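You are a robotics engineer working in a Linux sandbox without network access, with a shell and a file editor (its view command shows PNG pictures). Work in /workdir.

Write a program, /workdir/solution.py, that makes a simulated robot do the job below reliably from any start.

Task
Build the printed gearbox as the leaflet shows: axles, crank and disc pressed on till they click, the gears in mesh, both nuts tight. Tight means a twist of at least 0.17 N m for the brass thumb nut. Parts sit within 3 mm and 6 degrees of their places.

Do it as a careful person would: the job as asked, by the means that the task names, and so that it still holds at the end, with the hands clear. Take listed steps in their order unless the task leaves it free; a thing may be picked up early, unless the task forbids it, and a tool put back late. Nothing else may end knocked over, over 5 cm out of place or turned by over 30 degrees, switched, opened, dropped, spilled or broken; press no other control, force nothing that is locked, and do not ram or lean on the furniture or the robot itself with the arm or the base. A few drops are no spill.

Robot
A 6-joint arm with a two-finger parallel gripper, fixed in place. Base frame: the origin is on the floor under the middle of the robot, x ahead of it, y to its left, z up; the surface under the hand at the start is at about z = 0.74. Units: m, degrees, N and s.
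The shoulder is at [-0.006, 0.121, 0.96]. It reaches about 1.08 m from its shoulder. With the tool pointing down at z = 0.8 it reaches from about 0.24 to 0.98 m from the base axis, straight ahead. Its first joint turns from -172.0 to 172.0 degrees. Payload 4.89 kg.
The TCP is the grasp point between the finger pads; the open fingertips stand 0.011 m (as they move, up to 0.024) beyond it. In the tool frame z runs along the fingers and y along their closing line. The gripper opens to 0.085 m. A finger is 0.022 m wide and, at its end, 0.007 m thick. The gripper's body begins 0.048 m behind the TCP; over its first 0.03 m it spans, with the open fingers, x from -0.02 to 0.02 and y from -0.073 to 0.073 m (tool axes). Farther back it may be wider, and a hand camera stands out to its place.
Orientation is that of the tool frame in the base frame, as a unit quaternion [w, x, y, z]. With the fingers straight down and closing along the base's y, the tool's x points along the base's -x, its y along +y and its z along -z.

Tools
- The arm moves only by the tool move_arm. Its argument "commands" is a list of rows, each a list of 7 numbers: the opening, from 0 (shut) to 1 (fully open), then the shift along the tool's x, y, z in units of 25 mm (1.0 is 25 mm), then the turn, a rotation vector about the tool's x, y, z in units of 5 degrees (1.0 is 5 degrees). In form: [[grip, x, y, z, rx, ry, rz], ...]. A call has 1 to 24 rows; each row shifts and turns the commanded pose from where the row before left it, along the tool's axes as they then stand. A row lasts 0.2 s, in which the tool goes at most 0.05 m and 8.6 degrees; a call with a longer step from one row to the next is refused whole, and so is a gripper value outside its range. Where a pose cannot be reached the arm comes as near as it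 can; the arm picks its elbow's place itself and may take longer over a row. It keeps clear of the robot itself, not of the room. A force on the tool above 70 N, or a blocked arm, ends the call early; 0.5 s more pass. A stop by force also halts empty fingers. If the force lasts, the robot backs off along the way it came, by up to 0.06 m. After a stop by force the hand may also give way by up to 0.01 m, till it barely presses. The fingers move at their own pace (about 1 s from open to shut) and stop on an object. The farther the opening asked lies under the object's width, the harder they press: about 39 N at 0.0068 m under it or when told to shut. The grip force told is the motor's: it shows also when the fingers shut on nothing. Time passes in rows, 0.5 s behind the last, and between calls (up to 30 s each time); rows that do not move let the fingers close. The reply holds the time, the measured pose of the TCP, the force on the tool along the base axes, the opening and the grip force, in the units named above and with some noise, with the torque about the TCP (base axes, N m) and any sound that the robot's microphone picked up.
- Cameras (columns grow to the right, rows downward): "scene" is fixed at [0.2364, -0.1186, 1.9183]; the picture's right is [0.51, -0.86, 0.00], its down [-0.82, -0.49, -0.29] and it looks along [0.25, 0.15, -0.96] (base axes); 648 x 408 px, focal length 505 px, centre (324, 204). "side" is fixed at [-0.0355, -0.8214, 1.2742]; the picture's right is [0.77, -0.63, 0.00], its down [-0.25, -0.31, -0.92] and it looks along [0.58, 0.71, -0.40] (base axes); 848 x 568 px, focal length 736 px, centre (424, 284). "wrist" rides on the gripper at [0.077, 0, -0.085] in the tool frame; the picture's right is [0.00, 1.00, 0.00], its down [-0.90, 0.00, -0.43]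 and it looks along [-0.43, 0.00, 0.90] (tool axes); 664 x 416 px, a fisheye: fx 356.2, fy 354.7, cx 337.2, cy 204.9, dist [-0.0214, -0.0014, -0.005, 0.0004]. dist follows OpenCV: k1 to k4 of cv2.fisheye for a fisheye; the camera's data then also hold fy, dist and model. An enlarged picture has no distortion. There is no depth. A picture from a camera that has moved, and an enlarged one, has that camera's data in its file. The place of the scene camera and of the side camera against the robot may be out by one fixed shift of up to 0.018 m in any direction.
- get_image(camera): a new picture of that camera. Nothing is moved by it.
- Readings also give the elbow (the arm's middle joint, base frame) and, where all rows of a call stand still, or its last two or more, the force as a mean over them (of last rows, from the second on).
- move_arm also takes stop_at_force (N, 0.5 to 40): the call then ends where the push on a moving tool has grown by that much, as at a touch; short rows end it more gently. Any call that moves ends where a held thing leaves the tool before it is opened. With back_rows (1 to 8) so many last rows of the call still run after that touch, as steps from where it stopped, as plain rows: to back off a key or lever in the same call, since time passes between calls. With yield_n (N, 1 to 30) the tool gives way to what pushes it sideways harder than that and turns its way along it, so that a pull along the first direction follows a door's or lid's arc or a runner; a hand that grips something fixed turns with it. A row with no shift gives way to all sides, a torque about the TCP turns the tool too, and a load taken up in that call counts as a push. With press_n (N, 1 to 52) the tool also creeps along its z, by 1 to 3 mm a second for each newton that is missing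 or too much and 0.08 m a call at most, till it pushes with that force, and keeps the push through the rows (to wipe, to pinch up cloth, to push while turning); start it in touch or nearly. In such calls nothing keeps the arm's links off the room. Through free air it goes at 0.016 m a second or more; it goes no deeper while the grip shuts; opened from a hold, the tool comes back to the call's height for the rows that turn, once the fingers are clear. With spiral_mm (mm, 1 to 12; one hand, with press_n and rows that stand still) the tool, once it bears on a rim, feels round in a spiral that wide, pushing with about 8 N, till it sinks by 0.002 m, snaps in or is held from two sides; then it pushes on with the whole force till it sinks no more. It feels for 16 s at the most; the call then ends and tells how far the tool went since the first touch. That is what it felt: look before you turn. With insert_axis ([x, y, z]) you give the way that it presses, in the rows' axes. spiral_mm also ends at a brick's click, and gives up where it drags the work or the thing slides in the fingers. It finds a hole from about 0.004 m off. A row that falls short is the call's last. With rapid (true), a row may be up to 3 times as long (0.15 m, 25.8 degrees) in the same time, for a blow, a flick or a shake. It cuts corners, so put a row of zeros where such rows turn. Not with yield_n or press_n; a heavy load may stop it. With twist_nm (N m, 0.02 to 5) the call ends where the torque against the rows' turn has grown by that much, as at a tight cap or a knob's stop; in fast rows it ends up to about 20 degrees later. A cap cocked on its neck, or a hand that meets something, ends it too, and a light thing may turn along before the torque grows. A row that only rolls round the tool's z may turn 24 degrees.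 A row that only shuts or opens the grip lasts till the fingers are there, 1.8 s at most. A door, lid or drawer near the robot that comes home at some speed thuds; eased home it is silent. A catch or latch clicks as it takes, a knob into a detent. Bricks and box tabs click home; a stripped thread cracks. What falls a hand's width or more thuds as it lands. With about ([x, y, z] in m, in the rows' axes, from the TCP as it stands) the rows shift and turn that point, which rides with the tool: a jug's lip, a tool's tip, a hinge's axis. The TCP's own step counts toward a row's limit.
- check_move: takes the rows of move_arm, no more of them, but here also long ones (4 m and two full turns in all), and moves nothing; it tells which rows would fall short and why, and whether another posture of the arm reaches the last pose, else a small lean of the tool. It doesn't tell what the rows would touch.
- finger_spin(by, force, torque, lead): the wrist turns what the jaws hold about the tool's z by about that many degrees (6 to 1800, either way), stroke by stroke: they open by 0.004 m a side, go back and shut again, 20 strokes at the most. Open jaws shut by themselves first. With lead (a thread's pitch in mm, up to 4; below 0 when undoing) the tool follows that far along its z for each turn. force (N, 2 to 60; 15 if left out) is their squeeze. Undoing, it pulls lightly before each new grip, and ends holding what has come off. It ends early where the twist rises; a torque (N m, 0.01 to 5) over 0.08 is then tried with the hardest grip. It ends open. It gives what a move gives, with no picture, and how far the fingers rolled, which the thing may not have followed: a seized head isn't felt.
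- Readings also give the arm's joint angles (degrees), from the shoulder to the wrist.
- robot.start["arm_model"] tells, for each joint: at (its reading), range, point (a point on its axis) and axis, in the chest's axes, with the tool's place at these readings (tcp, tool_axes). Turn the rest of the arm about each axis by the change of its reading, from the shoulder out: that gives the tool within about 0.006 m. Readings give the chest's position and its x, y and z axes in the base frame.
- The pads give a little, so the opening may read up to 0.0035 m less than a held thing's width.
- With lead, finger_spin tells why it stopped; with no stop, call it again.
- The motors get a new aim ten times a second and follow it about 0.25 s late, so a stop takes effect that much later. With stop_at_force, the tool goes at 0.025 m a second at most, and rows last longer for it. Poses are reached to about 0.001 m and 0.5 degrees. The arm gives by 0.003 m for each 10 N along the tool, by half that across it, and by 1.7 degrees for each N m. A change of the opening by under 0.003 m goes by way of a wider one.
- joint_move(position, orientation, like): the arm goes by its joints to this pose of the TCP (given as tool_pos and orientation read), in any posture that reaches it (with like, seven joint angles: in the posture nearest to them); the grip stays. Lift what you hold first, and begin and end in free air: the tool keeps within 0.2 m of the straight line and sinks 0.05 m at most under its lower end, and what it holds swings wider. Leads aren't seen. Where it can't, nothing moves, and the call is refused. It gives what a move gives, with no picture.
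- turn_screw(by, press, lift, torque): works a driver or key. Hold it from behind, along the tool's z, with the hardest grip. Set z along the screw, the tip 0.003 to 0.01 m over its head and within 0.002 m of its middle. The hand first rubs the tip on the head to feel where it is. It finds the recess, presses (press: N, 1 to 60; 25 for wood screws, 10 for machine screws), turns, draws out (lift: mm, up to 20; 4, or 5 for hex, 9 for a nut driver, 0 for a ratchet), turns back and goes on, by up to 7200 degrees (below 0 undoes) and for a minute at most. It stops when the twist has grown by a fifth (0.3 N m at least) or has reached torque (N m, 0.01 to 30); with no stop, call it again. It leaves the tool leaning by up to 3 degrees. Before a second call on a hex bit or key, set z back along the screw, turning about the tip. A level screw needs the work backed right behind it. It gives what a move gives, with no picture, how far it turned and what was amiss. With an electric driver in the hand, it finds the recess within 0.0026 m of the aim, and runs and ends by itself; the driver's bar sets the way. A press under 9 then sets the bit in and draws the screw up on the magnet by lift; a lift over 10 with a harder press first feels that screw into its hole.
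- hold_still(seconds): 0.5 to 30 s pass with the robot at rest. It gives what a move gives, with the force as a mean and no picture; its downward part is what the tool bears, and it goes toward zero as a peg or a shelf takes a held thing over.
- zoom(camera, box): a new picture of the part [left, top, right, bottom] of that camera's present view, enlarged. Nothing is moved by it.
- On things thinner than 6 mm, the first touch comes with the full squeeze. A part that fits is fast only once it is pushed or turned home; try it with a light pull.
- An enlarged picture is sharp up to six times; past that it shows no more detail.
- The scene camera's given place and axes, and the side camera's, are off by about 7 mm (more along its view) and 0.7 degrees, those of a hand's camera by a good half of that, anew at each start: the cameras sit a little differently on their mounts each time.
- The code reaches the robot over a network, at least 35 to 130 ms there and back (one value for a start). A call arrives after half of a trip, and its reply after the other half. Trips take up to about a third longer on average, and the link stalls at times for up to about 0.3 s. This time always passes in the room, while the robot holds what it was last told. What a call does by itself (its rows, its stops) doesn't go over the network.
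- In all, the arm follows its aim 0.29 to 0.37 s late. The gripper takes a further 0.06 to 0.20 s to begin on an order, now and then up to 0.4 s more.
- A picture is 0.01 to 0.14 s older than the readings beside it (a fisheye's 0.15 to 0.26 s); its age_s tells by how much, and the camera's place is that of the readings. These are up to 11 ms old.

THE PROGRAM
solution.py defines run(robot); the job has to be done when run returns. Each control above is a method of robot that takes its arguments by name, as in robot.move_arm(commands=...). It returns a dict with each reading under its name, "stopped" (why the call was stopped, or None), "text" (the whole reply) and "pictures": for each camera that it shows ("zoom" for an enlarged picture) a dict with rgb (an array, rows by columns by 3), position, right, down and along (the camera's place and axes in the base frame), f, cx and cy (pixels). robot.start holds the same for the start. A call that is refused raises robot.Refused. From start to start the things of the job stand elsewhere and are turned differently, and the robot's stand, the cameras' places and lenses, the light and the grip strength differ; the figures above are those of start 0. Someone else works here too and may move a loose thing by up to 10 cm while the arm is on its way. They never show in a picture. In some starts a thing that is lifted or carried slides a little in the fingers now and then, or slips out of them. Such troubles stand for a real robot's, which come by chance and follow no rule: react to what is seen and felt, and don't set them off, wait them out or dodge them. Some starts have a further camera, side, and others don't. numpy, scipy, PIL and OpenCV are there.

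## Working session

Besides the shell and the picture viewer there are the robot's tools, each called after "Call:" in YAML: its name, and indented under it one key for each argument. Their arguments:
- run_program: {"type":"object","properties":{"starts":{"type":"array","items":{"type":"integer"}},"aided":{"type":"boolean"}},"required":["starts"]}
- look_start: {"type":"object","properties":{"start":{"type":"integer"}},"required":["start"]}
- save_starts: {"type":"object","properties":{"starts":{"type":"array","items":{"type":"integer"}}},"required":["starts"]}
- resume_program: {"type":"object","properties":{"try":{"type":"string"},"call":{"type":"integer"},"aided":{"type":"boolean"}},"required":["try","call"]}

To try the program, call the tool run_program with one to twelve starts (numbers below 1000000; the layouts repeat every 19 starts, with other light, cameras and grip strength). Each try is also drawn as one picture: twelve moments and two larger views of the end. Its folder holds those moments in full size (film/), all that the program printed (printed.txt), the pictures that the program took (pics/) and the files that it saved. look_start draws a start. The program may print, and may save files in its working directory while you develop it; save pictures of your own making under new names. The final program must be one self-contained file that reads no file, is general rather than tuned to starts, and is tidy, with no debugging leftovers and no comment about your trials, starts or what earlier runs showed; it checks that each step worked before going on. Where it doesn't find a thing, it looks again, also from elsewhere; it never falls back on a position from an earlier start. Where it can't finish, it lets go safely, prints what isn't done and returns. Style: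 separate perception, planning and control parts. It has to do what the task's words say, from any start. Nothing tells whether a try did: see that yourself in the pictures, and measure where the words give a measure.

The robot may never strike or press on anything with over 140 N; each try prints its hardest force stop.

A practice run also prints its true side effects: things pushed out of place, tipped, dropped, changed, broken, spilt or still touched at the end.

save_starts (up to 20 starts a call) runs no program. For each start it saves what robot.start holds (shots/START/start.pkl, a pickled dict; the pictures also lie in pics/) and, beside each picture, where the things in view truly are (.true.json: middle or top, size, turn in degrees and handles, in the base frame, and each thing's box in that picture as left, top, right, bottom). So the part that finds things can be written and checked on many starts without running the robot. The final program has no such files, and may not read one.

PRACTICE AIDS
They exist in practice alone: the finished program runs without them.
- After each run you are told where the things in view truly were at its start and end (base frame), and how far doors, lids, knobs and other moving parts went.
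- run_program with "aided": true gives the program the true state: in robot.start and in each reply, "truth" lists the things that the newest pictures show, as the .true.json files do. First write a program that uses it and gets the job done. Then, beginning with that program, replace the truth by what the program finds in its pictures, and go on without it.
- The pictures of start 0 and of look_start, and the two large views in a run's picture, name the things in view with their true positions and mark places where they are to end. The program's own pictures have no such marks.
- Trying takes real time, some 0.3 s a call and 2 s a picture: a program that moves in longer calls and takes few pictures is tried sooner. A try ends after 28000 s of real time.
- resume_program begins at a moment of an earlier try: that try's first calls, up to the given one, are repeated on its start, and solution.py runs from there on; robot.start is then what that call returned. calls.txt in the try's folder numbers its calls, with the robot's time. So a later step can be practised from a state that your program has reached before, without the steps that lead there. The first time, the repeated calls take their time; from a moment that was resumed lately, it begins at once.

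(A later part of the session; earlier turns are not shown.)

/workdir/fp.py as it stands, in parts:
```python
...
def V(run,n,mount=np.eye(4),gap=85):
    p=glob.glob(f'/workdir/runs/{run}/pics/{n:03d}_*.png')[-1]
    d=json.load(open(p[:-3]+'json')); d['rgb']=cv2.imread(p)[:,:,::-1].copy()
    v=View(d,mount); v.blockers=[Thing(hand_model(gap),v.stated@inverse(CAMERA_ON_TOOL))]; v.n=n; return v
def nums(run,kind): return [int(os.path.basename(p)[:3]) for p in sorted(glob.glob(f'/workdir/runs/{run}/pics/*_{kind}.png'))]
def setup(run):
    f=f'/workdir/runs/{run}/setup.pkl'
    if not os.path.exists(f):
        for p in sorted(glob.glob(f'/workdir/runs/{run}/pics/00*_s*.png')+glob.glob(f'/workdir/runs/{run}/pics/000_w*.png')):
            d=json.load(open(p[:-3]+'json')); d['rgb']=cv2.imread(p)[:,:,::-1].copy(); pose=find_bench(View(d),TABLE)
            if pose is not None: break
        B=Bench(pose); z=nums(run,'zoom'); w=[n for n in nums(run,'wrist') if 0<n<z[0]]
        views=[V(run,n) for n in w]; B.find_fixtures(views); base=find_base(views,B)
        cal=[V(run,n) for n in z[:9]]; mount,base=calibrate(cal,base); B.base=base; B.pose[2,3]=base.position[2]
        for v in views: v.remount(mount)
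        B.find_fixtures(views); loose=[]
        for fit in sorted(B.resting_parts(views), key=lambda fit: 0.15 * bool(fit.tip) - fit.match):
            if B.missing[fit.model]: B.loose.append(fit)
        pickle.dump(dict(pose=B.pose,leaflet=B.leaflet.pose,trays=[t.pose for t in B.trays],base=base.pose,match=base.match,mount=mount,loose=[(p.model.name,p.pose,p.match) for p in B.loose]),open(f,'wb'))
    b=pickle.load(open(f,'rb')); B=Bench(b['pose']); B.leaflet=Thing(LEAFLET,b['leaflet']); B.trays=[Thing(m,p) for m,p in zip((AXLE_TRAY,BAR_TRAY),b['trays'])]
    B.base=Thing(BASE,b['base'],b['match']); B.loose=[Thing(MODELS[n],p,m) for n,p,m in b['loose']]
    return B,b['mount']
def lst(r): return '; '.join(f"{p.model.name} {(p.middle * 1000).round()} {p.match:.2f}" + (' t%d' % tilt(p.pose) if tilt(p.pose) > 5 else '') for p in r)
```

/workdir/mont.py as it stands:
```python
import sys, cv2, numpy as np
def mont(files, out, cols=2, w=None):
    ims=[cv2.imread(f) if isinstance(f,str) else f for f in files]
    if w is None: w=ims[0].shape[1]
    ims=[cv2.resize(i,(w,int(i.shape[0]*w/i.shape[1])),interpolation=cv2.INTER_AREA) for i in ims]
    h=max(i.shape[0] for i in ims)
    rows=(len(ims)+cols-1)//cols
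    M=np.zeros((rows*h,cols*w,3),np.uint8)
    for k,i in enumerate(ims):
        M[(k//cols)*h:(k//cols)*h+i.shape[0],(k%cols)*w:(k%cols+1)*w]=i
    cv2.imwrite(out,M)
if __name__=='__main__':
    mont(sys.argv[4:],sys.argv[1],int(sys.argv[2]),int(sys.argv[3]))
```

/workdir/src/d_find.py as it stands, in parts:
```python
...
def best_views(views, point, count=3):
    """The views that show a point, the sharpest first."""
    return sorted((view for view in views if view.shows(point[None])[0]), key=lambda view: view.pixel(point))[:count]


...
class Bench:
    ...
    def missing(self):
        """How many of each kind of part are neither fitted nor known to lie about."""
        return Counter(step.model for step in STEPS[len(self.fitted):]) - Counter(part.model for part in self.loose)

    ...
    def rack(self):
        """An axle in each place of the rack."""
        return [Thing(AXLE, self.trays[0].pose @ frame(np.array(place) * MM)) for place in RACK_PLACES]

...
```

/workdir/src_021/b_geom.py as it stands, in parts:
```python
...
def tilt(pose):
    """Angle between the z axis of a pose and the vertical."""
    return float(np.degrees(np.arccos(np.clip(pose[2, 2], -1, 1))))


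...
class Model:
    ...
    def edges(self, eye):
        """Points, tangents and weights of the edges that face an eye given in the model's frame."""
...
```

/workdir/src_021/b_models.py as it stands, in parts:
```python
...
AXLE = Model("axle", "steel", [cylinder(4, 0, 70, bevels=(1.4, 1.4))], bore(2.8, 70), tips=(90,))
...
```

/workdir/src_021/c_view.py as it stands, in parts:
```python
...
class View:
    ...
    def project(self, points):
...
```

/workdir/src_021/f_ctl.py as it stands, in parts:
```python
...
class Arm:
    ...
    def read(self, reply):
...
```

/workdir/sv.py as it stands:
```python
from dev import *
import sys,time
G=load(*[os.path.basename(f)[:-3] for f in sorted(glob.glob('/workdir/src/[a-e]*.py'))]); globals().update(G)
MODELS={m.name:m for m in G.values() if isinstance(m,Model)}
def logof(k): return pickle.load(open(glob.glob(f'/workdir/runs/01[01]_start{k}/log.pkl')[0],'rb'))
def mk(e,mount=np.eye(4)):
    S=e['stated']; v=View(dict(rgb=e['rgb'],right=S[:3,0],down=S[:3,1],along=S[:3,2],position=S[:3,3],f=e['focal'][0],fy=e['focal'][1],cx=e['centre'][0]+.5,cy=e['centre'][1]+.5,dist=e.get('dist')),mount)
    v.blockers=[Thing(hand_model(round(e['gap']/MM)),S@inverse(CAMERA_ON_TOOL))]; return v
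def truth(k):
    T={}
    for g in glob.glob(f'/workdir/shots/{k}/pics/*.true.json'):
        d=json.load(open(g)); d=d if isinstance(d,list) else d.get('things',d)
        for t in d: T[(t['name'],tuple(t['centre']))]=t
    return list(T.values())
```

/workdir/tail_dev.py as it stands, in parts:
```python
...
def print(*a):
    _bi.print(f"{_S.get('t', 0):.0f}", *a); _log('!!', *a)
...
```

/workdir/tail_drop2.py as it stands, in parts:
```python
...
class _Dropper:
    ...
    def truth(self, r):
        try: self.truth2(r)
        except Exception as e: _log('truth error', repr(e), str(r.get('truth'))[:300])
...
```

View /workdir/v/b.png

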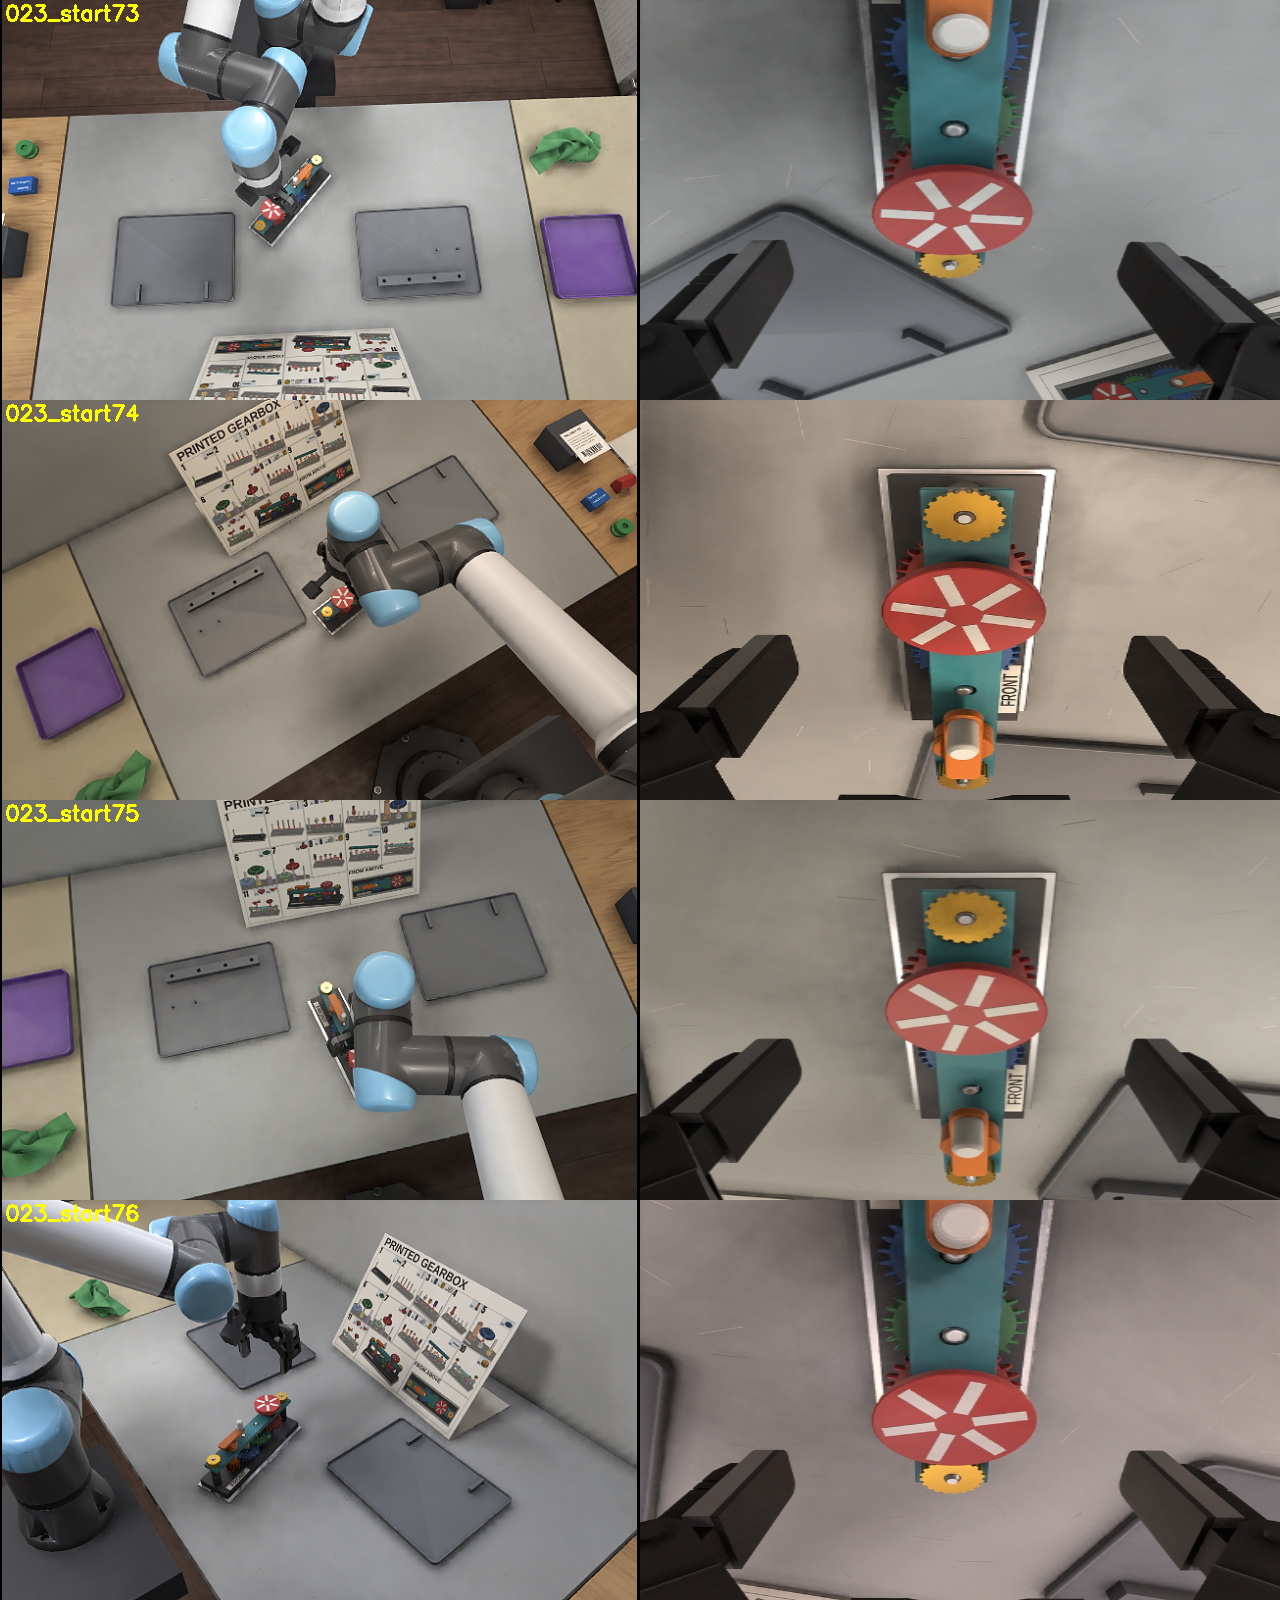

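View /workdir/v/a.png

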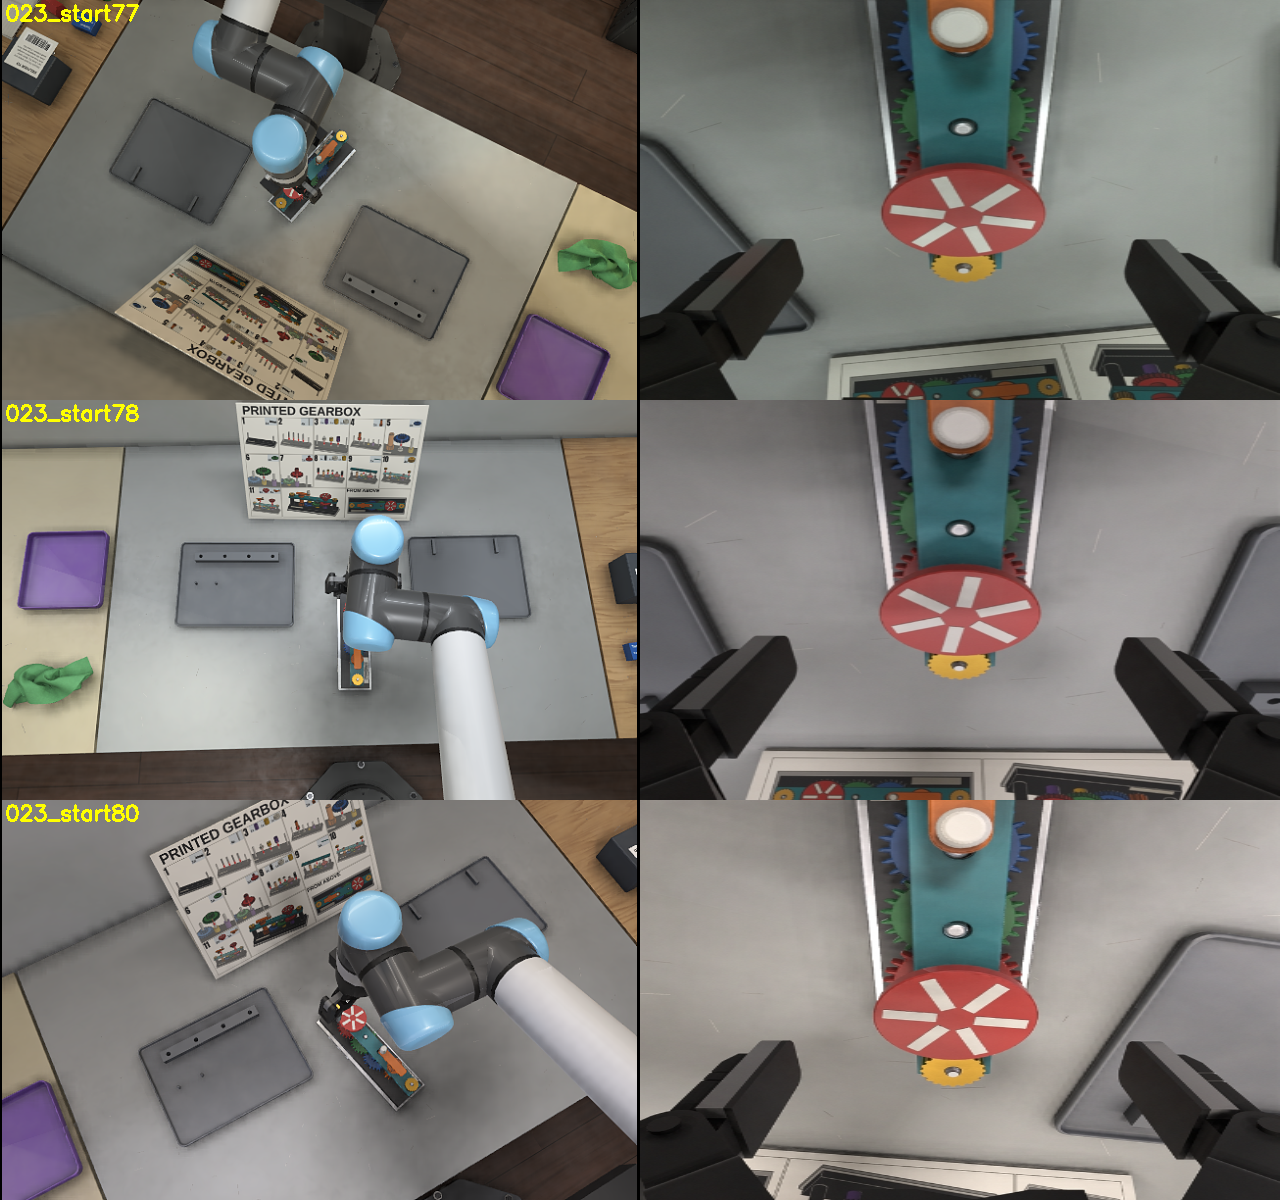

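```bash
cd /workdir && cat src/a_head.py src/b_models.py && cat > t101.py <<'E'
from fp import *
for run in sys.argv[1:]:
    f=f'/workdir/runs/{run}/setup.pkl'
    if os.path.exists(f): os.remove(f)
    t=time.time(); B,M=setup(run); 
    print(run, f'{time.time()-t:.0f}s', 'missing',{m.name:n for m,n in B.missing.items()}, '|', lst([p for p in B.loose if p.model is AXLE or tilt(p.pose)>5 or p.match<0.55]),flush=True)
E
(python t101.py 022_start6{5,6,7,8,9} 022_start7{0,1,2} > v/s1.txt 2>&1 &) ; python t101.py 023_start7{3,4,5,6,7,8,9} 023_start80 > v/s2.txt 2>&1; sleep 20; cat v/s1.txt v/s2.txt
```

```text
"""Builds the printed gearbox in the order of its leaflet.

Geometry    solid models of the parts, the fixtures and the hand
Perception  the hand camera finds things by colour and fits the models to their edges
Planning    reach, clearance, viewpoints and grips
Control     motions of the arm, and the picking and fitting of the parts

Lengths are in metres unless they are marked MM; angles are in degrees.
"""
import re
from collections import Counter
from contextlib import suppress
from copy import copy
from dataclasses import dataclass, field
from functools import cached_property, lru_cache
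from itertools import combinations, islice, product

import cv2
import numpy as np
from scipy.optimize import least_squares, minimize
from scipy.spatial.transform import Rotation

MM = 0.001
UP = np.array([0.0, 0.0, 1.0])


# ======================================================================== the parts and the fixtures (mm)

def bore(radius, height):
    return [(cylinder(radius), height, 1), (cylinder(radius), 0, -1)]


def sleeve(name, colour, height, hole):
    return Model(name, colour, [cylinder(9, 0, height, bevels=(0.5, 0.5))], bore(hole, height), tips=(90,))


def double_gear(colour):
    faces = [(cylinder(9.7), 18, 1), (cylinder(23.4), 9, 1), (cylinder(23.4), 0, -1)]
    return Model(f"{colour} gear", colour, [Cog(26, 0, 9), Cog(12, 9, 18)], bore(4.3, 18) + faces, 180, (147, 180))


def gear_with_tube(name, colour, teeth, wheel, height, tip):
    solids = [Cog(teeth, 0, wheel), cylinder(8.9, wheel, height, bevels=(0, 0.9))]
    return Model(name, colour, solids, bore(4.2, height), 360 / teeth, (tip,))


PITCH, STUD, DECK = 38.8, 104.2, 22
AXLE_X = [(k - 1.5) * PITCH for k in range(4)]

BASE = Model("base", "black",
             [block(119, 39.5, 0, 8), block(116, 33, 8, DECK)]
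             + [cylinder(3, DECK, 90, (x, 0), bevels=(0, 1)) for x in (-STUD, STUD)],
             [(cylinder(4.2, centre=(x, 0)), DECK, 1) for x in AXLE_X] + [(block(30, 5.5, centre=(-75, -26)), DECK, 1)], 360)
AXLE = Model("axle", "steel", [cylinder(4, 0, 70, bevels=(1.4, 1.4))], bore(2.8, 70), tips=(90,))
SHORT = sleeve("short spacer", "white", 9, 4.4)
MEDIUM = sleeve("medium spacer", "yellow", 18, 4.4)
LONG = sleeve("long spacer", "purple", 27, 4.4)
PILLAR = sleeve("pillar", "black", 46, 3.5)
NUT = Model("thumb nut", "yellow", [cylinder(12.3, 0, 11.5)], bore(3.4, 11.5), tips=(90,))
PINION = gear_with_tube("pinion", "orange", 12, 18, 66, 96)
BLUE, GREEN = double_gear("blue"), double_gear("green")
RED = gear_with_tube("output gear", "red", 26, 9, 39, 122)
BAR = Model("bridge bar", "teal", [block(116, 15, 0, 8)],
            [(cylinder(radius, centre=(side * x, 0)), z, facing) for x, radius in ((STUD, 3.75), (58.2, 9.75), (19.4, 4.65))
             for side in (-1, 1) for z, facing in ((8, 1), (0, -1))], 180)
CRANK = Model("crank", "orange", [cylinder(13, 0, 15), block(28.4, 7.7, 15, 21, (4.8, 0)), cylinder(7.7, 15, 21, (33.2, 0)),
                                  cylinder(6, 21, 40, (33.2, 0), bevels=(0, 1.3))], [], 360)
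DISC = Model("disc", "red", [cylinder(13, 0, 15), cylinder(26, 15, 24)], tips=(49, 180))
REVERSIBLE = (AXLE, SHORT, MEDIUM, LONG, PILLAR, NUT, BAR)
TURNING = (PINION, BLUE, GREEN, RED, CRANK)
PARTS = (BAR, RED, DISC, PINION, CRANK, BLUE, GREEN, LONG, MEDIUM, NUT, SHORT, PILLAR, AXLE)


def tray(name, *fittings):
    rims = [block(2.5, 144, 6, 11, (x, 0)) for x in (-107, 107)] + [block(109.5, 2.5, 6, 11, (0, y)) for y in (-141.5, 141.5)]
    return Model(name, "grey", [block(109.5, 144, 0, 6), *rims, *fittings], period=360)


AXLE_TRAY = tray("axle tray", block(11, 105, 6, 21.5, (68, 0)), *(cylinder(3, 6, 18, (0, y)) for y in (50, 100)))
BAR_TRAY = tray("bar tray", *(block(20, 4, 6, 18, (85, y)) for y in (-81, 81)))
LEAFLET = Model("leaflet", "cream", [block(151, 213, -3, 0, (151, 0))], [(block(24, 74.5, centre=(46, -122.5)), 0, 1)], 360)
LEANING_BACK = frame(axes=rotation((0, -60, 0)))
BAR_REST = 12 * MM    # the height of the blocks on which the bar lies in its tray
RACK_PLACES = [(68, y, 6) for y in (-90, -30, 30, 90)]


# ======================================================================== the hand (mm, tool frame)

WIDEST = 85 * MM


def fingertip(gap):
    """How far beyond the TCP the fingertips stand at an opening."""
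    link = 57.15 * MM
    return 24 * MM - link + np.sqrt(link ** 2 - (gap / 2 - 6 * MM) ** 2)


@lru_cache(maxsize=None)
def hand_model(gap_mm):
    inner, tip = gap_mm / 2, fingertip(gap_mm * MM) / MM
    solids = [block(20, 45, -90, -62), cylinder(42, -190, -85)]
    for side in (-1, 1):
        for half_x, near, far, low, high in ((11, inner, inner + 7, tip - 38, tip),
                                             (8, inner + 7, inner + 13, tip - 38, tip - 6),
                                             (20, inner + 1, inner + 16, tip - 60, tip - 38),
                                             (14, inner + 16, inner + 32, tip - 60, tip - 43),
                                             (20, min(inner, inner / 2 + 4), max(inner + 32, 62), -95, tip - 58)):
            solids.append(block(half_x, (far - near) / 2, low, high, (0, side * (near + far) / 2)))
    return Model("hand", "black", solids)


HOUSING = Model("camera and its bracket", "black", [block(20, 20, -122, -78, (82, 0)), block(16, 8, -135, -105, (52, 0)),
                                                    block(14, 26, -135, -88, (-50, 0)), cylinder(46, -200, -150)])
023_start73 18s missing {} | axle [677. 278. 780.] 0.89; axle [678. 218. 780.] 0.87; axle [675. 338. 780.] 0.79; axle [674. 398. 780.] 0.76
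023_start74 17s missing {} | axle [814. 335. 780.] 0.84; axle [815. 215. 780.] 0.84; axle [815. 275. 780.] 0.83; axle [814. 395. 780.] 0.77
Traceback (most recent call last):
  File "/workdir/t101.py", line 5, in <module>
    t=time.time(); B,M=setup(run);
                       ~~~~~^^^^^
  File "/workdir/fp.py", line 14, in setup
    B=Bench(pose); z=nums(run,'zoom'); w=[n for n in nums(run,'wrist') if 0<n<z[0]]
  File "all", line 943, in __init__
ValueError: matmul: Input operand 0 does not have enough dimensions (has 0, gufunc core with signature (n?,k),(k,m?)->(n?,m?) requires 1)
```

```bash
cd /workdir && cat v/s1.txt; ls runs/023_start75/pics | head -22; ls runs/022_start65/pics | head; grep -n "LIKELY *=\|SURE\b.*=\|GOOD.*=" src/*.py | head
```

```text
022_start65 61s missing {} | axle [815. 285. 780.] 0.79; axle [815. 225. 780.] 0.76; axle [814. 345. 780.] 0.73; axle [815. 164. 780.] 0.70
000_scene.json
000_scene.png
000_side.json
000_side.png
000_wrist.json
000_wrist.png
002_scene.json
002_scene.png
003_wrist.json
003_wrist.png
004_side.json
004_side.png
006_wrist.json
006_wrist.png
010_wrist.json
010_wrist.png
012_wrist.json
012_wrist.png
016_wrist.json
016_wrist.png
018_wrist.json
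018_wrist.png
000_scene.json
000_scene.png
000_side.json
000_side.png
000_wrist.json
000_wrist.png
002_wrist.json
002_wrist.png
005_wrist.json
005_wrist.png
src/c_view.py:8:LIKELY, GOOD, SURE = 0.4, 0.6, 0.7          # grades of the match between a fit and the pictures
```

```bash
cd /workdir && python - <<'E'
s=open('fp.py').read()
s=s.replace("glob.glob(f'/workdir/runs/{run}/pics/000_w*.png')):","glob.glob(f'/workdir/runs/{run}/pics/00[0-4]_w*.png')):")
s=s.replace("w=[n for n in nums(run,'wrist') if 0<n<z[0]]","w=[n for n in nums(run,'wrist') if 0<n<z[0]][-9:]")
open('fp.py','w').write(s)
E
python t101.py 023_start7{5,6,7,8,9} 023_start80 > v/s2.txt 2>&1; sleep 10; cat v/s1.txt v/s2.txt
```

```text
022_start65 61s missing {} | axle [815. 285. 780.] 0.79; axle [815. 225. 780.] 0.76; axle [814. 345. 780.] 0.73; axle [815. 164. 780.] 0.70
022_start66 16s missing {} | axle [664. 325. 780.] 0.87; axle [664. 385. 780.] 0.84; axle [664. 265. 780.] 0.81; axle [664. 445. 780.] 0.79
022_start67 19s missing {} | axle [766. 267. 780.] 0.85; axle [766. 387. 780.] 0.84; axle [766. 327. 780.] 0.84; axle [765. 446. 780.] 0.74; pinion [540.  26. 772.] 0.52; green gear [ 626. -308.  754.] 0.51; blue gear [ 669. -181.  754.] 0.50
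022_start68 18s missing {} | axle [716. 264. 780.] 0.89; axle [716. 324. 780.] 0.87; axle [716. 384. 780.] 0.82; axle [716. 444. 780.] 0.78
022_start69 19s missing {} | axle [817. 314. 780.] 0.87; axle [817. 374. 780.] 0.86; axle [817. 434. 780.] 0.83; axle [816. 494. 780.] 0.74; blue gear [ 584. -330.  748.] 0.50
022_start70 17s missing {} | axle [715. 486. 780.] 0.80; axle [715. 365. 780.] 0.79; axle [715. 425. 780.] 0.77; axle [714. 545. 780.] 0.74; green gear [ 390. -148.  748.] 0.53; output gear [666. -83. 765.] 0.51; blue gear [ 832. -137.  748.] 0.51
022_start71 37s missing {} | axle [753. 327. 780.] 0.88; axle [751. 387. 780.] 0.87; axle [749. 447. 780.] 0.78; axle [748. 507. 780.] 0.77; output gear [ 523. -258.  759.] 0.54; blue gear [ 703. -275.  754.] 0.48
022_start72 18s missing {} | axle [766. 265. 780.] 0.88; axle [766. 325. 780.] 0.87; axle [766. 385. 780.] 0.86; axle [766. 445. 780.] 0.75; pinion [829.  24. 772.] 0.54; green gear [ 492. -169.  748.] 0.54; blue gear [ 922. -183.  748.] 0.48
023_start75 18s missing {} | axle [766. 276. 779.] 0.87; axle [766. 216. 779.] 0.85; axle [765. 336. 779.] 0.83; axle [765. 396. 779.] 0.77
023_start76 18s missing {} | axle [667. 216. 780.] 0.88; axle [667. 276. 780.] 0.86; axle [667. 336. 780.] 0.84; axle [667. 396. 780.] 0.75
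023_start77 19s missing {} | axle [766. 365. 780.] 0.85; axle [766. 425. 780.] 0.84; axle [766. 485. 780.] 0.81; axle [766. 545. 780.] 0.76; medium spacer [794. 283. 748.] 0.78 t90; blue gear [ 927. -164.  748.] 0.54
023_start78 19s missing {} | axle [759. 254. 780.] 0.90; axle [760. 315. 780.] 0.87; axle [762. 374. 780.] 0.85; axle [763. 434. 780.] 0.72
023_start79 60s missing {'axle': 1} | axle [690. 216. 780.] 0.47; axle [689. 335. 780.] 0.45; axle [693. 396. 780.] 0.44
023_start80 15s missing {} | axle [765. 265. 780.] 0.87; axle [765. 385. 780.] 0.86; axle [766. 325. 780.] 0.83; axle [765. 445. 780.] 0.80
```

```bash
cd /workdir && cat src/c_view.py
```

```text
# ======================================================================== perception

CAMERA_ON_TOOL = frame((0.0768, 0, -0.0844), axes=np.array([[0, -0.9026, -0.4305], [1, 0, 0], [0, -0.4305, 0.9026]]))
TABLE = 0.74                                # its height, till the pictures tell it better
BENCH_TOP = ((-0.48, 0.33), (-0.33, 0.92))  # its extent along x and y of the bench frame
LIKELY, GOOD, SURE = 0.4, 0.6, 0.7          # grades of the match between a fit and the pictures
HUES = {"red": (-15, 11), "orange": (11, 32), "yellow": (32, 70), "green": (100, 160), "teal": (170, 202),
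        "blue": (203, 240), "purple": (245, 300)}


def mount_error(numbers):
    return frame(numbers[:3], axes=rotation(numbers[3:]))


class View:
    """A picture with its camera; `blockers` are things that may hide what is looked for."""

    def __init__(self, picture, mount=np.eye(4)):
        self.rgb = picture["rgb"]
        left, _, right = np.linalg.svd(np.array([picture["right"], picture["down"], picture["along"]], float).T)
        self.stated = frame(picture["position"], axes=left @ right)
        self.focal = np.array([picture["f"], picture.get("fy", picture["f"])])
        self.centre = np.array([picture["cx"], picture["cy"]]) - 0.5
        self.fisheye = picture.get("dist")
        self.size = np.array(self.rgb.shape[1::-1])
        self.blockers = []
        self.contrasts = {}
        self.remount(mount)

    def remount(self, mount):
        self.pose = self.stated @ mount
        self.eye = self.pose[:3, 3]

    def behind(self, things):
        """The same view with further blockers."""
        twin = copy(self)
        twin.blockers, twin.features = [*self.blockers, *things], self.features
        return twin

    def bend(self, angle):
        square, (first, second, third, fourth) = angle * angle, self.fisheye
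        return angle * (1 + square * (first + square * (second + square * (third + square * fourth))))

    def project(self, points):
        local = (points - self.eye) @ self.pose[:3, :3]
        if self.fisheye is None:
            scale = 1 / np.maximum(local[..., 2], 1e-4)
        else:
            across = np.sqrt(local[..., 0] ** 2 + local[..., 1] ** 2) + 1e-9
            scale = self.bend(np.minimum(np.arctan2(across, local[..., 2]), 1.5)) / across
        return local[..., :2] * scale[..., None] * self.focal + self.centre

    def at_height(self, pixels, z):
        """Where the rays through the pixels meet the level z."""
        flat = (np.asarray(pixels, float) - self.centre) / self.focal
        if self.fisheye is not None:
            bent = length(flat)[..., None] + 1e-9
            angles = np.linspace(0, 1.4, 200)
            flat = flat / bent * np.tan(np.interp(bent, self.bend(angles), angles))
        rays = np.concatenate([flat, np.ones_like(flat[..., :1])], -1) @ self.pose[:3, :3].T
        return self.eye + rays * (z - self.eye[2]) / np.minimum(rays[..., 2:], -1e-3)

    def pixel(self, point):
        """The length that one pixel covers at a point."""
        return length(point - self.eye) / self.focal[0]

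    def shows(self, points):
        """Which of the points lie in the picture with no blocker before them."""
        pixels = self.project(points)
        shown = ((pixels > 3) & (pixels < self.size - 4)).all(-1)
        for blocker in self.blockers:
            if shown.any():
                shown[shown] = ~blocker.hides(points[shown], self.eye)
        return shown

    def balanced(self):
        """The picture with its colour cast taken out."""
        image = cv2.GaussianBlur(self.rgb.astype(np.float32), (0, 0), 0.8)
        some = image[::6, ::6].reshape(-1, 3) + 1
        grey = some[(some.min(1) > 0.78 * some.max(1)) & (some.min(1) > 35)]
        cast = np.median(grey / grey.mean(1, keepdims=True), axis=0) if len(grey) > 50 else np.ones(3)
        return image / cast.astype(np.float32)

    @cached_property
    def features(self):
        """Brightness and two colour differences, all free of the exposure."""
        red, green, blue = cv2.split(self.balanced())
        level = (red + green + blue) / 3 + 20
        return cv2.merge([np.log(level), (red - green) / level, ((red + green) / 2 - blue) / level])

    @cached_property
    def colours(self):
        """A mask for each colour; what has no hue is told by how it stands out from the grey around it."""
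        hue, saturation, value = cv2.split(cv2.cvtColor(self.balanced() / 255, cv2.COLOR_RGB2HSV))
        vivid = (saturation > 0.22) & (value > 0.1)
        masks = {name: vivid & ((hue - first) % 360 < last - first) for name, (first, last) in HUES.items()}
        level, shrink = self.features[..., 0], 180 / self.focal[0]
        around = cv2.medianBlur((cv2.resize(level, None, fx=shrink, fy=shrink) * 40).astype(np.uint8), 31)
        lighter = level - cv2.resize(around.astype(np.float32) / 40, level.shape[::-1])
        plain = {"white": (lighter > 0.08) | (self.rgb.min(2) > 245), "pale": lighter > -0.04, "black": lighter < -0.2,
                 "steel": abs(lighter) > 0.12}
        return {**masks, **{name: mask & ~vivid for name, mask in plain.items()}}

    def patches(self, colour):
        """The pixels of each patch of a colour, both as it is and with its thin parts cut off."""
        found = []
        for width in (2, round(self.focal[0] / 50)):
            brush = cv2.getStructuringElement(cv2.MORPH_ELLIPSE, (width, width))
            mask = cv2.morphologyEx(self.colours[colour].astype(np.uint8), cv2.MORPH_OPEN, brush)
            _, labels, boxes, _ = cv2.connectedComponentsWithStats(mask)
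            found += [np.argwhere(labels[top:top + high, left:left + wide] == label)[:, ::-1] + (left, top)
                      for label, (left, top, wide, high, area) in enumerate(boxes) if label and area >= 20]
        return found

    def sample(self, image, pixels):
        if not pixels.size:
            return np.zeros((*pixels.shape[:2], 3))
        return cv2.remap(image, pixels.astype(np.float32), None, cv2.INTER_LINEAR, borderMode=cv2.BORDER_REPLICATE)

    def contrast(self, level):
        """Edge strength (0 to 255) in eight directions, in a picture reduced by 2 ** level."""
        if level not in self.contrasts:
            image = self.features
            for _ in range(level):
                image = cv2.pyrDown(image)
            across, down = cv2.Sobel(image, -1, 1, 0) / 4, cv2.Sobel(image, -1, 0, 1) / 4
            xx, xy, yy = (across * across).sum(2), (across * down).sum(2), (down * down).sum(2)
            strength = np.sqrt(xx + yy)
            strength *= 255 / (strength + 0.08)
            angle = np.arctan2(2 * xy, xx - yy)
            self.contrasts[level] = np.stack([(strength * np.maximum(np.cos(angle - k * np.pi / 4), 0)).astype(np.uint8)
                                              for k in range(8)])
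        return self.contrasts[level]

    def edges(self, thing):
        """The edges of a thing that show: points, their pixels, normals in the picture and weights."""
        points, tangents, weights = thing.model.edges(apply(inverse(thing.pose), self.eye))
        points, tangents = apply(thing.pose, points), tangents @ thing.pose[:3, :3].T
        shown = self.shows(points) & ~thing.hides(points, self.eye)
        points, pixels = points[shown], self.project(points[shown])
        along = self.project(points + tangents[shown] * 1e-4) - pixels
        normals = along[:, ::-1] * [1, -1] / (length(along)[:, None] + 1e-12)
        return points, pixels, normals, weights[shown]

    def nearest_edges(self, pixels, normals, reach):
        """For each pixel, the offset along its normal to the likeliest edge within reach, and its contrast."""
        steps = np.arange(-np.ceil(reach) - 1.5, np.ceil(reach) + 1.6, 0.5)
        profile = self.sample(self.features, pixels[:, None] + normals[:, None] * steps[:, None])
        slope = length(profile[:, 4:] - profile[:, :-4])
        before, peak, after = slope[:, :-2], slope[:, 1:-1], slope[:, 2:]
        steps = steps[3:-3]
        merit = np.where((peak >= before) & (peak >= after), peak, 0)
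        best = (merit / (merit + 0.15) * np.exp(-0.7 * (steps / reach) ** 2)).argmax(1)
        pick = np.arange(len(best)), best
        curve = np.minimum(before[pick] - 2 * peak[pick] + after[pick], -1e-6)
        return steps[best] + 0.25 * np.clip((before[pick] - after[pick]) / curve, -2, 2), merit[pick]


def certainty(contrast):
    return np.clip((contrast - 0.015) / 0.05, 0, 1)


def sweep(views, thing, offsets, step, way=None):
    """How well the thing's edges (with `way`, those across that direction) meet the pictures' at each offset."""
    total, weight = np.zeros(len(offsets)), 1e-9
    for view in views:
        points, pixels, normals, weights = view.edges(thing)
        if len(points) < 8:
            continue
        if way is not None:
            moves = view.project(points + way * 1e-4) - pixels
            weights = weights * ((moves * normals).sum(1) / length(moves)) ** 2
        some = np.unique(np.linspace(0, len(points) - 1, 80 if way is None else 240).astype(int))
        level = int(np.clip(np.round(np.log2(step / view.pixel(points[len(points) // 2]) / 1.2)), 0, 4))
        contrast = view.contrast(level)
        planes = np.round(np.arctan2(normals[some, 1], normals[some, 0]) * 8 / np.pi).astype(int) % 8
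        where = np.round(view.project(points[some] + offsets[:, None]) / 2 ** level).astype(int)
        columns, rows = where[..., 0].clip(0, contrast.shape[2] - 1), where[..., 1].clip(0, contrast.shape[1] - 1)
        total += contrast[planes, rows, columns] @ weights[some] * len(points) / len(some) / 255
        weight += weights.sum()
    return total / weight


def grid(reach, step, axes=((1, 0, 0), (0, 1, 0))):
    """Offsets that fill a disc in the plane of two axes."""
    run = np.arange(-np.ceil(reach / step), np.ceil(reach / step) + 0.5) * step
    flat = np.stack(np.meshgrid(run, run), -1).reshape(-1, 2)
    return flat[length(flat) <= reach + step / 2] @ np.array(axes, float)


def search(views, things, offsets, step):
    """The best of several trial poses, each shifted by all the offsets."""
    best = None
    for thing in things:
        scores = sweep(views, thing, offsets, step)
        if best is None or scores.max() > best.match:
            best = Thing(thing.model, shifted(thing.pose, offsets[scores.argmax()]), scores.max())
    return best


def slide(view, things, way, low, high):
    """The best of several trial poses, each moved along a line; staying put has the benefit of the doubt."""
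    runs = np.arange(low, high, 0.4 * MM)
    scores = np.array([sweep([view], thing, runs[:, None] * way, 0.2 * MM, way) for thing in things])
    scores *= np.where(abs(runs) < MM, 1.25, 1)
    best, run = np.unravel_index(scores.argmax(), scores.shape)
    return Thing(things[best].model, shifted(things[best].pose, runs[run] * way), scores.max())


def refine(views, thing, freedom, reach=2 * MM, axes=np.eye(3)):
    """Fits a thing to the edges near it. `freedom` gives the expected shift (mm) and turn about `axes`."""
    scale = np.array(freedom, float) * np.r_[[MM] * 3, [np.pi / 180] * 3]
    moved = np.zeros(6)
    for share in (1, 1, 0.6, 0.4, 0.25, 0.15, 0.15):
        rows, errors, weights, widths = [np.zeros((0, 6))], [[]], [[]], [[]]
        for view in views:
            points, pixels, normals, weight = view.edges(thing)
            if len(points) < 4:
                continue
            span = max(2.0, reach * share / view.pixel(thing.middle))
            offset, contrast = view.nearest_edges(pixels, normals, span)
            pull = np.stack([((view.project(points + axis * 1e-5) - pixels) * normals).sum(1) for axis in axes.T], 1) * 1e5
            rows.append(np.hstack([pull, np.cross((points - thing.middle) @ axes, pull)]) * scale)
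            errors.append(offset)
            weights.append(weight * certainty(contrast) * 0.3)
            widths.append(np.full(len(offset), span / 2.5))
        rows, errors, weights, widths = map(np.concatenate, (rows, errors, weights, widths))
        step = np.zeros(6)
        for _ in range(4):
            trust = weights / (1 + ((errors - rows @ step) / widths) ** 2) / widths ** 2
            step = np.linalg.solve(rows.T @ (rows * trust[:, None]) + np.eye(6), rows.T @ (errors * trust) - moved)
        moved += step
        step *= scale
        thing = thing.at(shifted(turned(thing.pose, axes @ np.degrees(step[3:]), thing.middle), axes @ step[:3]))
    thing.match = agreement(views, thing)
    return thing


def agreement(views, thing, slack=0.35 * MM):
    """The share of the thing's visible edges that the pictures show in their places."""
    met, total = 0.0, 3.0
    for view in views:
        _, pixels, normals, weights = view.edges(thing)
        if len(pixels):
            span = max(1.2, slack / view.pixel(thing.middle))
            offset, contrast = view.nearest_edges(pixels, normals, span)
            _, lengthwise = view.nearest_edges(pixels, normals[:, ::-1] * [1, -1], 0.5)
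            met += (weights * certainty(contrast) * (abs(offset) <= span) * (contrast > lengthwise)).sum()
            total += weights.sum()
    return met / total


def calibrate(views, base):
    """The error of the camera's mount, and the base with its label at the right end, from pictures of it from many sides."""
    def assume(numbers):
        for view in views:
            view.remount(mount_error(numbers[4:]))
        return base.at(frame(numbers[:3], numbers[3]))

    def misses(numbers):
        pose = assume(numbers).pose
        return np.concatenate([((view.project(apply(pose, points)) - pixels) * normals).sum(1) * weights
                               for view, (points, pixels, normals, weights) in zip(views, seen)]
                              + [numbers[4:7] / (5 * MM), numbers[7:] / 0.4])

    numbers = np.r_[base.position, base.yaw, np.zeros(6)]
    trials = [base.at(frame(base.position, base.yaw + turn)) for turn in (-1.5, 0, 1.5)]
    for stage, reach in enumerate((1.5, 2, 1.5, 1, 0.6, 0.6)):
        common, seen = assume(numbers), []
        for view in views:
            guess = common
            if stage == 0:
                guess = refine([view], search([view], trials, grid(12 * MM, MM), MM), (2, 2, 6, 0, 0, 1))
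            points, pixels, normals, weights = view.edges(guess)
            offsets, contrast = view.nearest_edges(pixels, normals, max(2.0, reach * MM / view.pixel(guess.middle)))
            seen.append((apply(inverse(guess.pose), points), pixels + normals * offsets[:, None], normals,
                         (weights > 0.5) * certainty(contrast)))
        numbers = least_squares(misses, numbers, loss="cauchy", f_scale=0.6 * reach,
                                x_scale=[MM] * 3 + [0.1] + [MM] * 3 + [0.1] * 3).x
    ends = [Thing(BASE, assume(numbers).pose @ frame(yaw=turn)) for turn in (0, 180)]
    for end in ends:
        end.match = agreement(views, end)
    return mount_error(numbers[4:]), max(ends, key=lambda end: end.match)
```

```bash
cd /workdir && cat dev.py | head -60; cat > t102.py <<'E'
from fp import *
run='023_start79'; B,M=setup(run)
print([ (t['name'],t['centre']) for t in truth(3) if 'axle' in t['name'] or 'tray' in t['name'] or 'rack' in t['name']])
print([t.position for t in B.trays],[t.yaw for t in B.trays], B.table, M[:3,3])
print(lst(B.rack))
z=nums(run,'zoom'); w=[n for n in nums(run,'wrist') if 0<n<z[0]][-9:]
vs=[V(run,n,M) for n in w]
out=[]
for v in best_views(vs,B.rack[1].middle,4):
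    im=v.rgb.copy(); c=v.project(B.rack[1].middle).astype(int)
    S=4; x0,y0=max(0,c[0]-120),max(0,c[1]-70); crop=cv2.resize(im[y0:y0+140,x0:x0+240],None,fx=S,fy=S,interpolation=cv2.INTER_CUBIC)
    for th in B.rack+[B.trays[0]]:
        _,px,_,_=v.edges(th)
        for p in px: cv2.circle(crop,tuple((((p-[x0,y0])+.5)*S).astype(int)),1,(255,0,0),-1)
    out.append(cv2.copyMakeBorder(crop,0,560-crop.shape[0],0,960-crop.shape[1],0))
cv2.imwrite('v/a.png',np.vstack([np.hstack(out[:2]),np.hstack(out[2:4])])[:,:,::-1])
E
python t102.py
```

```text
import pickle, glob, cv2, numpy as np, os, json
from mont import mont
np.set_printoptions(suppress=True,linewidth=200,precision=4)
def text(*names): return ''.join(open(f'/workdir/src/{n}.py').read() for n in names)
def load(*names):
    import sys, types
    m=types.ModuleType('sol'); sys.modules['sol']=m
    exec(compile(text(*names),'all','exec'),m.__dict__); return {k:v for k,v in m.__dict__.items() if not k.startswith('__')}
def overlay(view,things,crop=None,size=640):
    im=view.rgb[:,:,::-1].copy()
    E=[view.edges(t) for t in things]
    px=np.vstack([e[1] for e in E]+[np.zeros((0,2))]); w=np.concatenate([e[3] for e in E]+[[]])
    lo=np.zeros(2); k=1.0
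    if crop and len(px):
        c=(px.min(0)+px.max(0))/2; h=np.ptp(px,axis=0).max()/2*crop; lo=c-h; k=size/(2*h)
        im=cv2.warpAffine(im,np.array([[k,0,-lo[0]*k],[0,k,-lo[1]*k]]),(size,size),flags=cv2.INTER_CUBIC)
    for p,ww in zip((px-lo)*k,w): cv2.circle(im,(int(p[0]*16),int(p[1]*16)),14,(0,255,0) if ww>.5 else (255,255,0),-1,cv2.LINE_AA,4)
    return im
[('steel axle', [0.693, 0.404, 0.781]), ('steel axle', [0.693, 0.344, 0.781]), ('steel axle', [0.692, 0.284, 0.781])]
[array([0.6246, 0.3033, 0.739 ]), array([ 0.6486, -0.2847,  0.739 ])] [-0.8847460218144363, -0.10545427482108494] 0.7389811164858958 [-0.0041 -0.0041 -0.0034]
axle [691. 212. 780.] 0.00; axle [692. 272. 780.] 0.00; axle [693. 332. 780.] 0.00; axle [694. 392. 780.] 0.00
```

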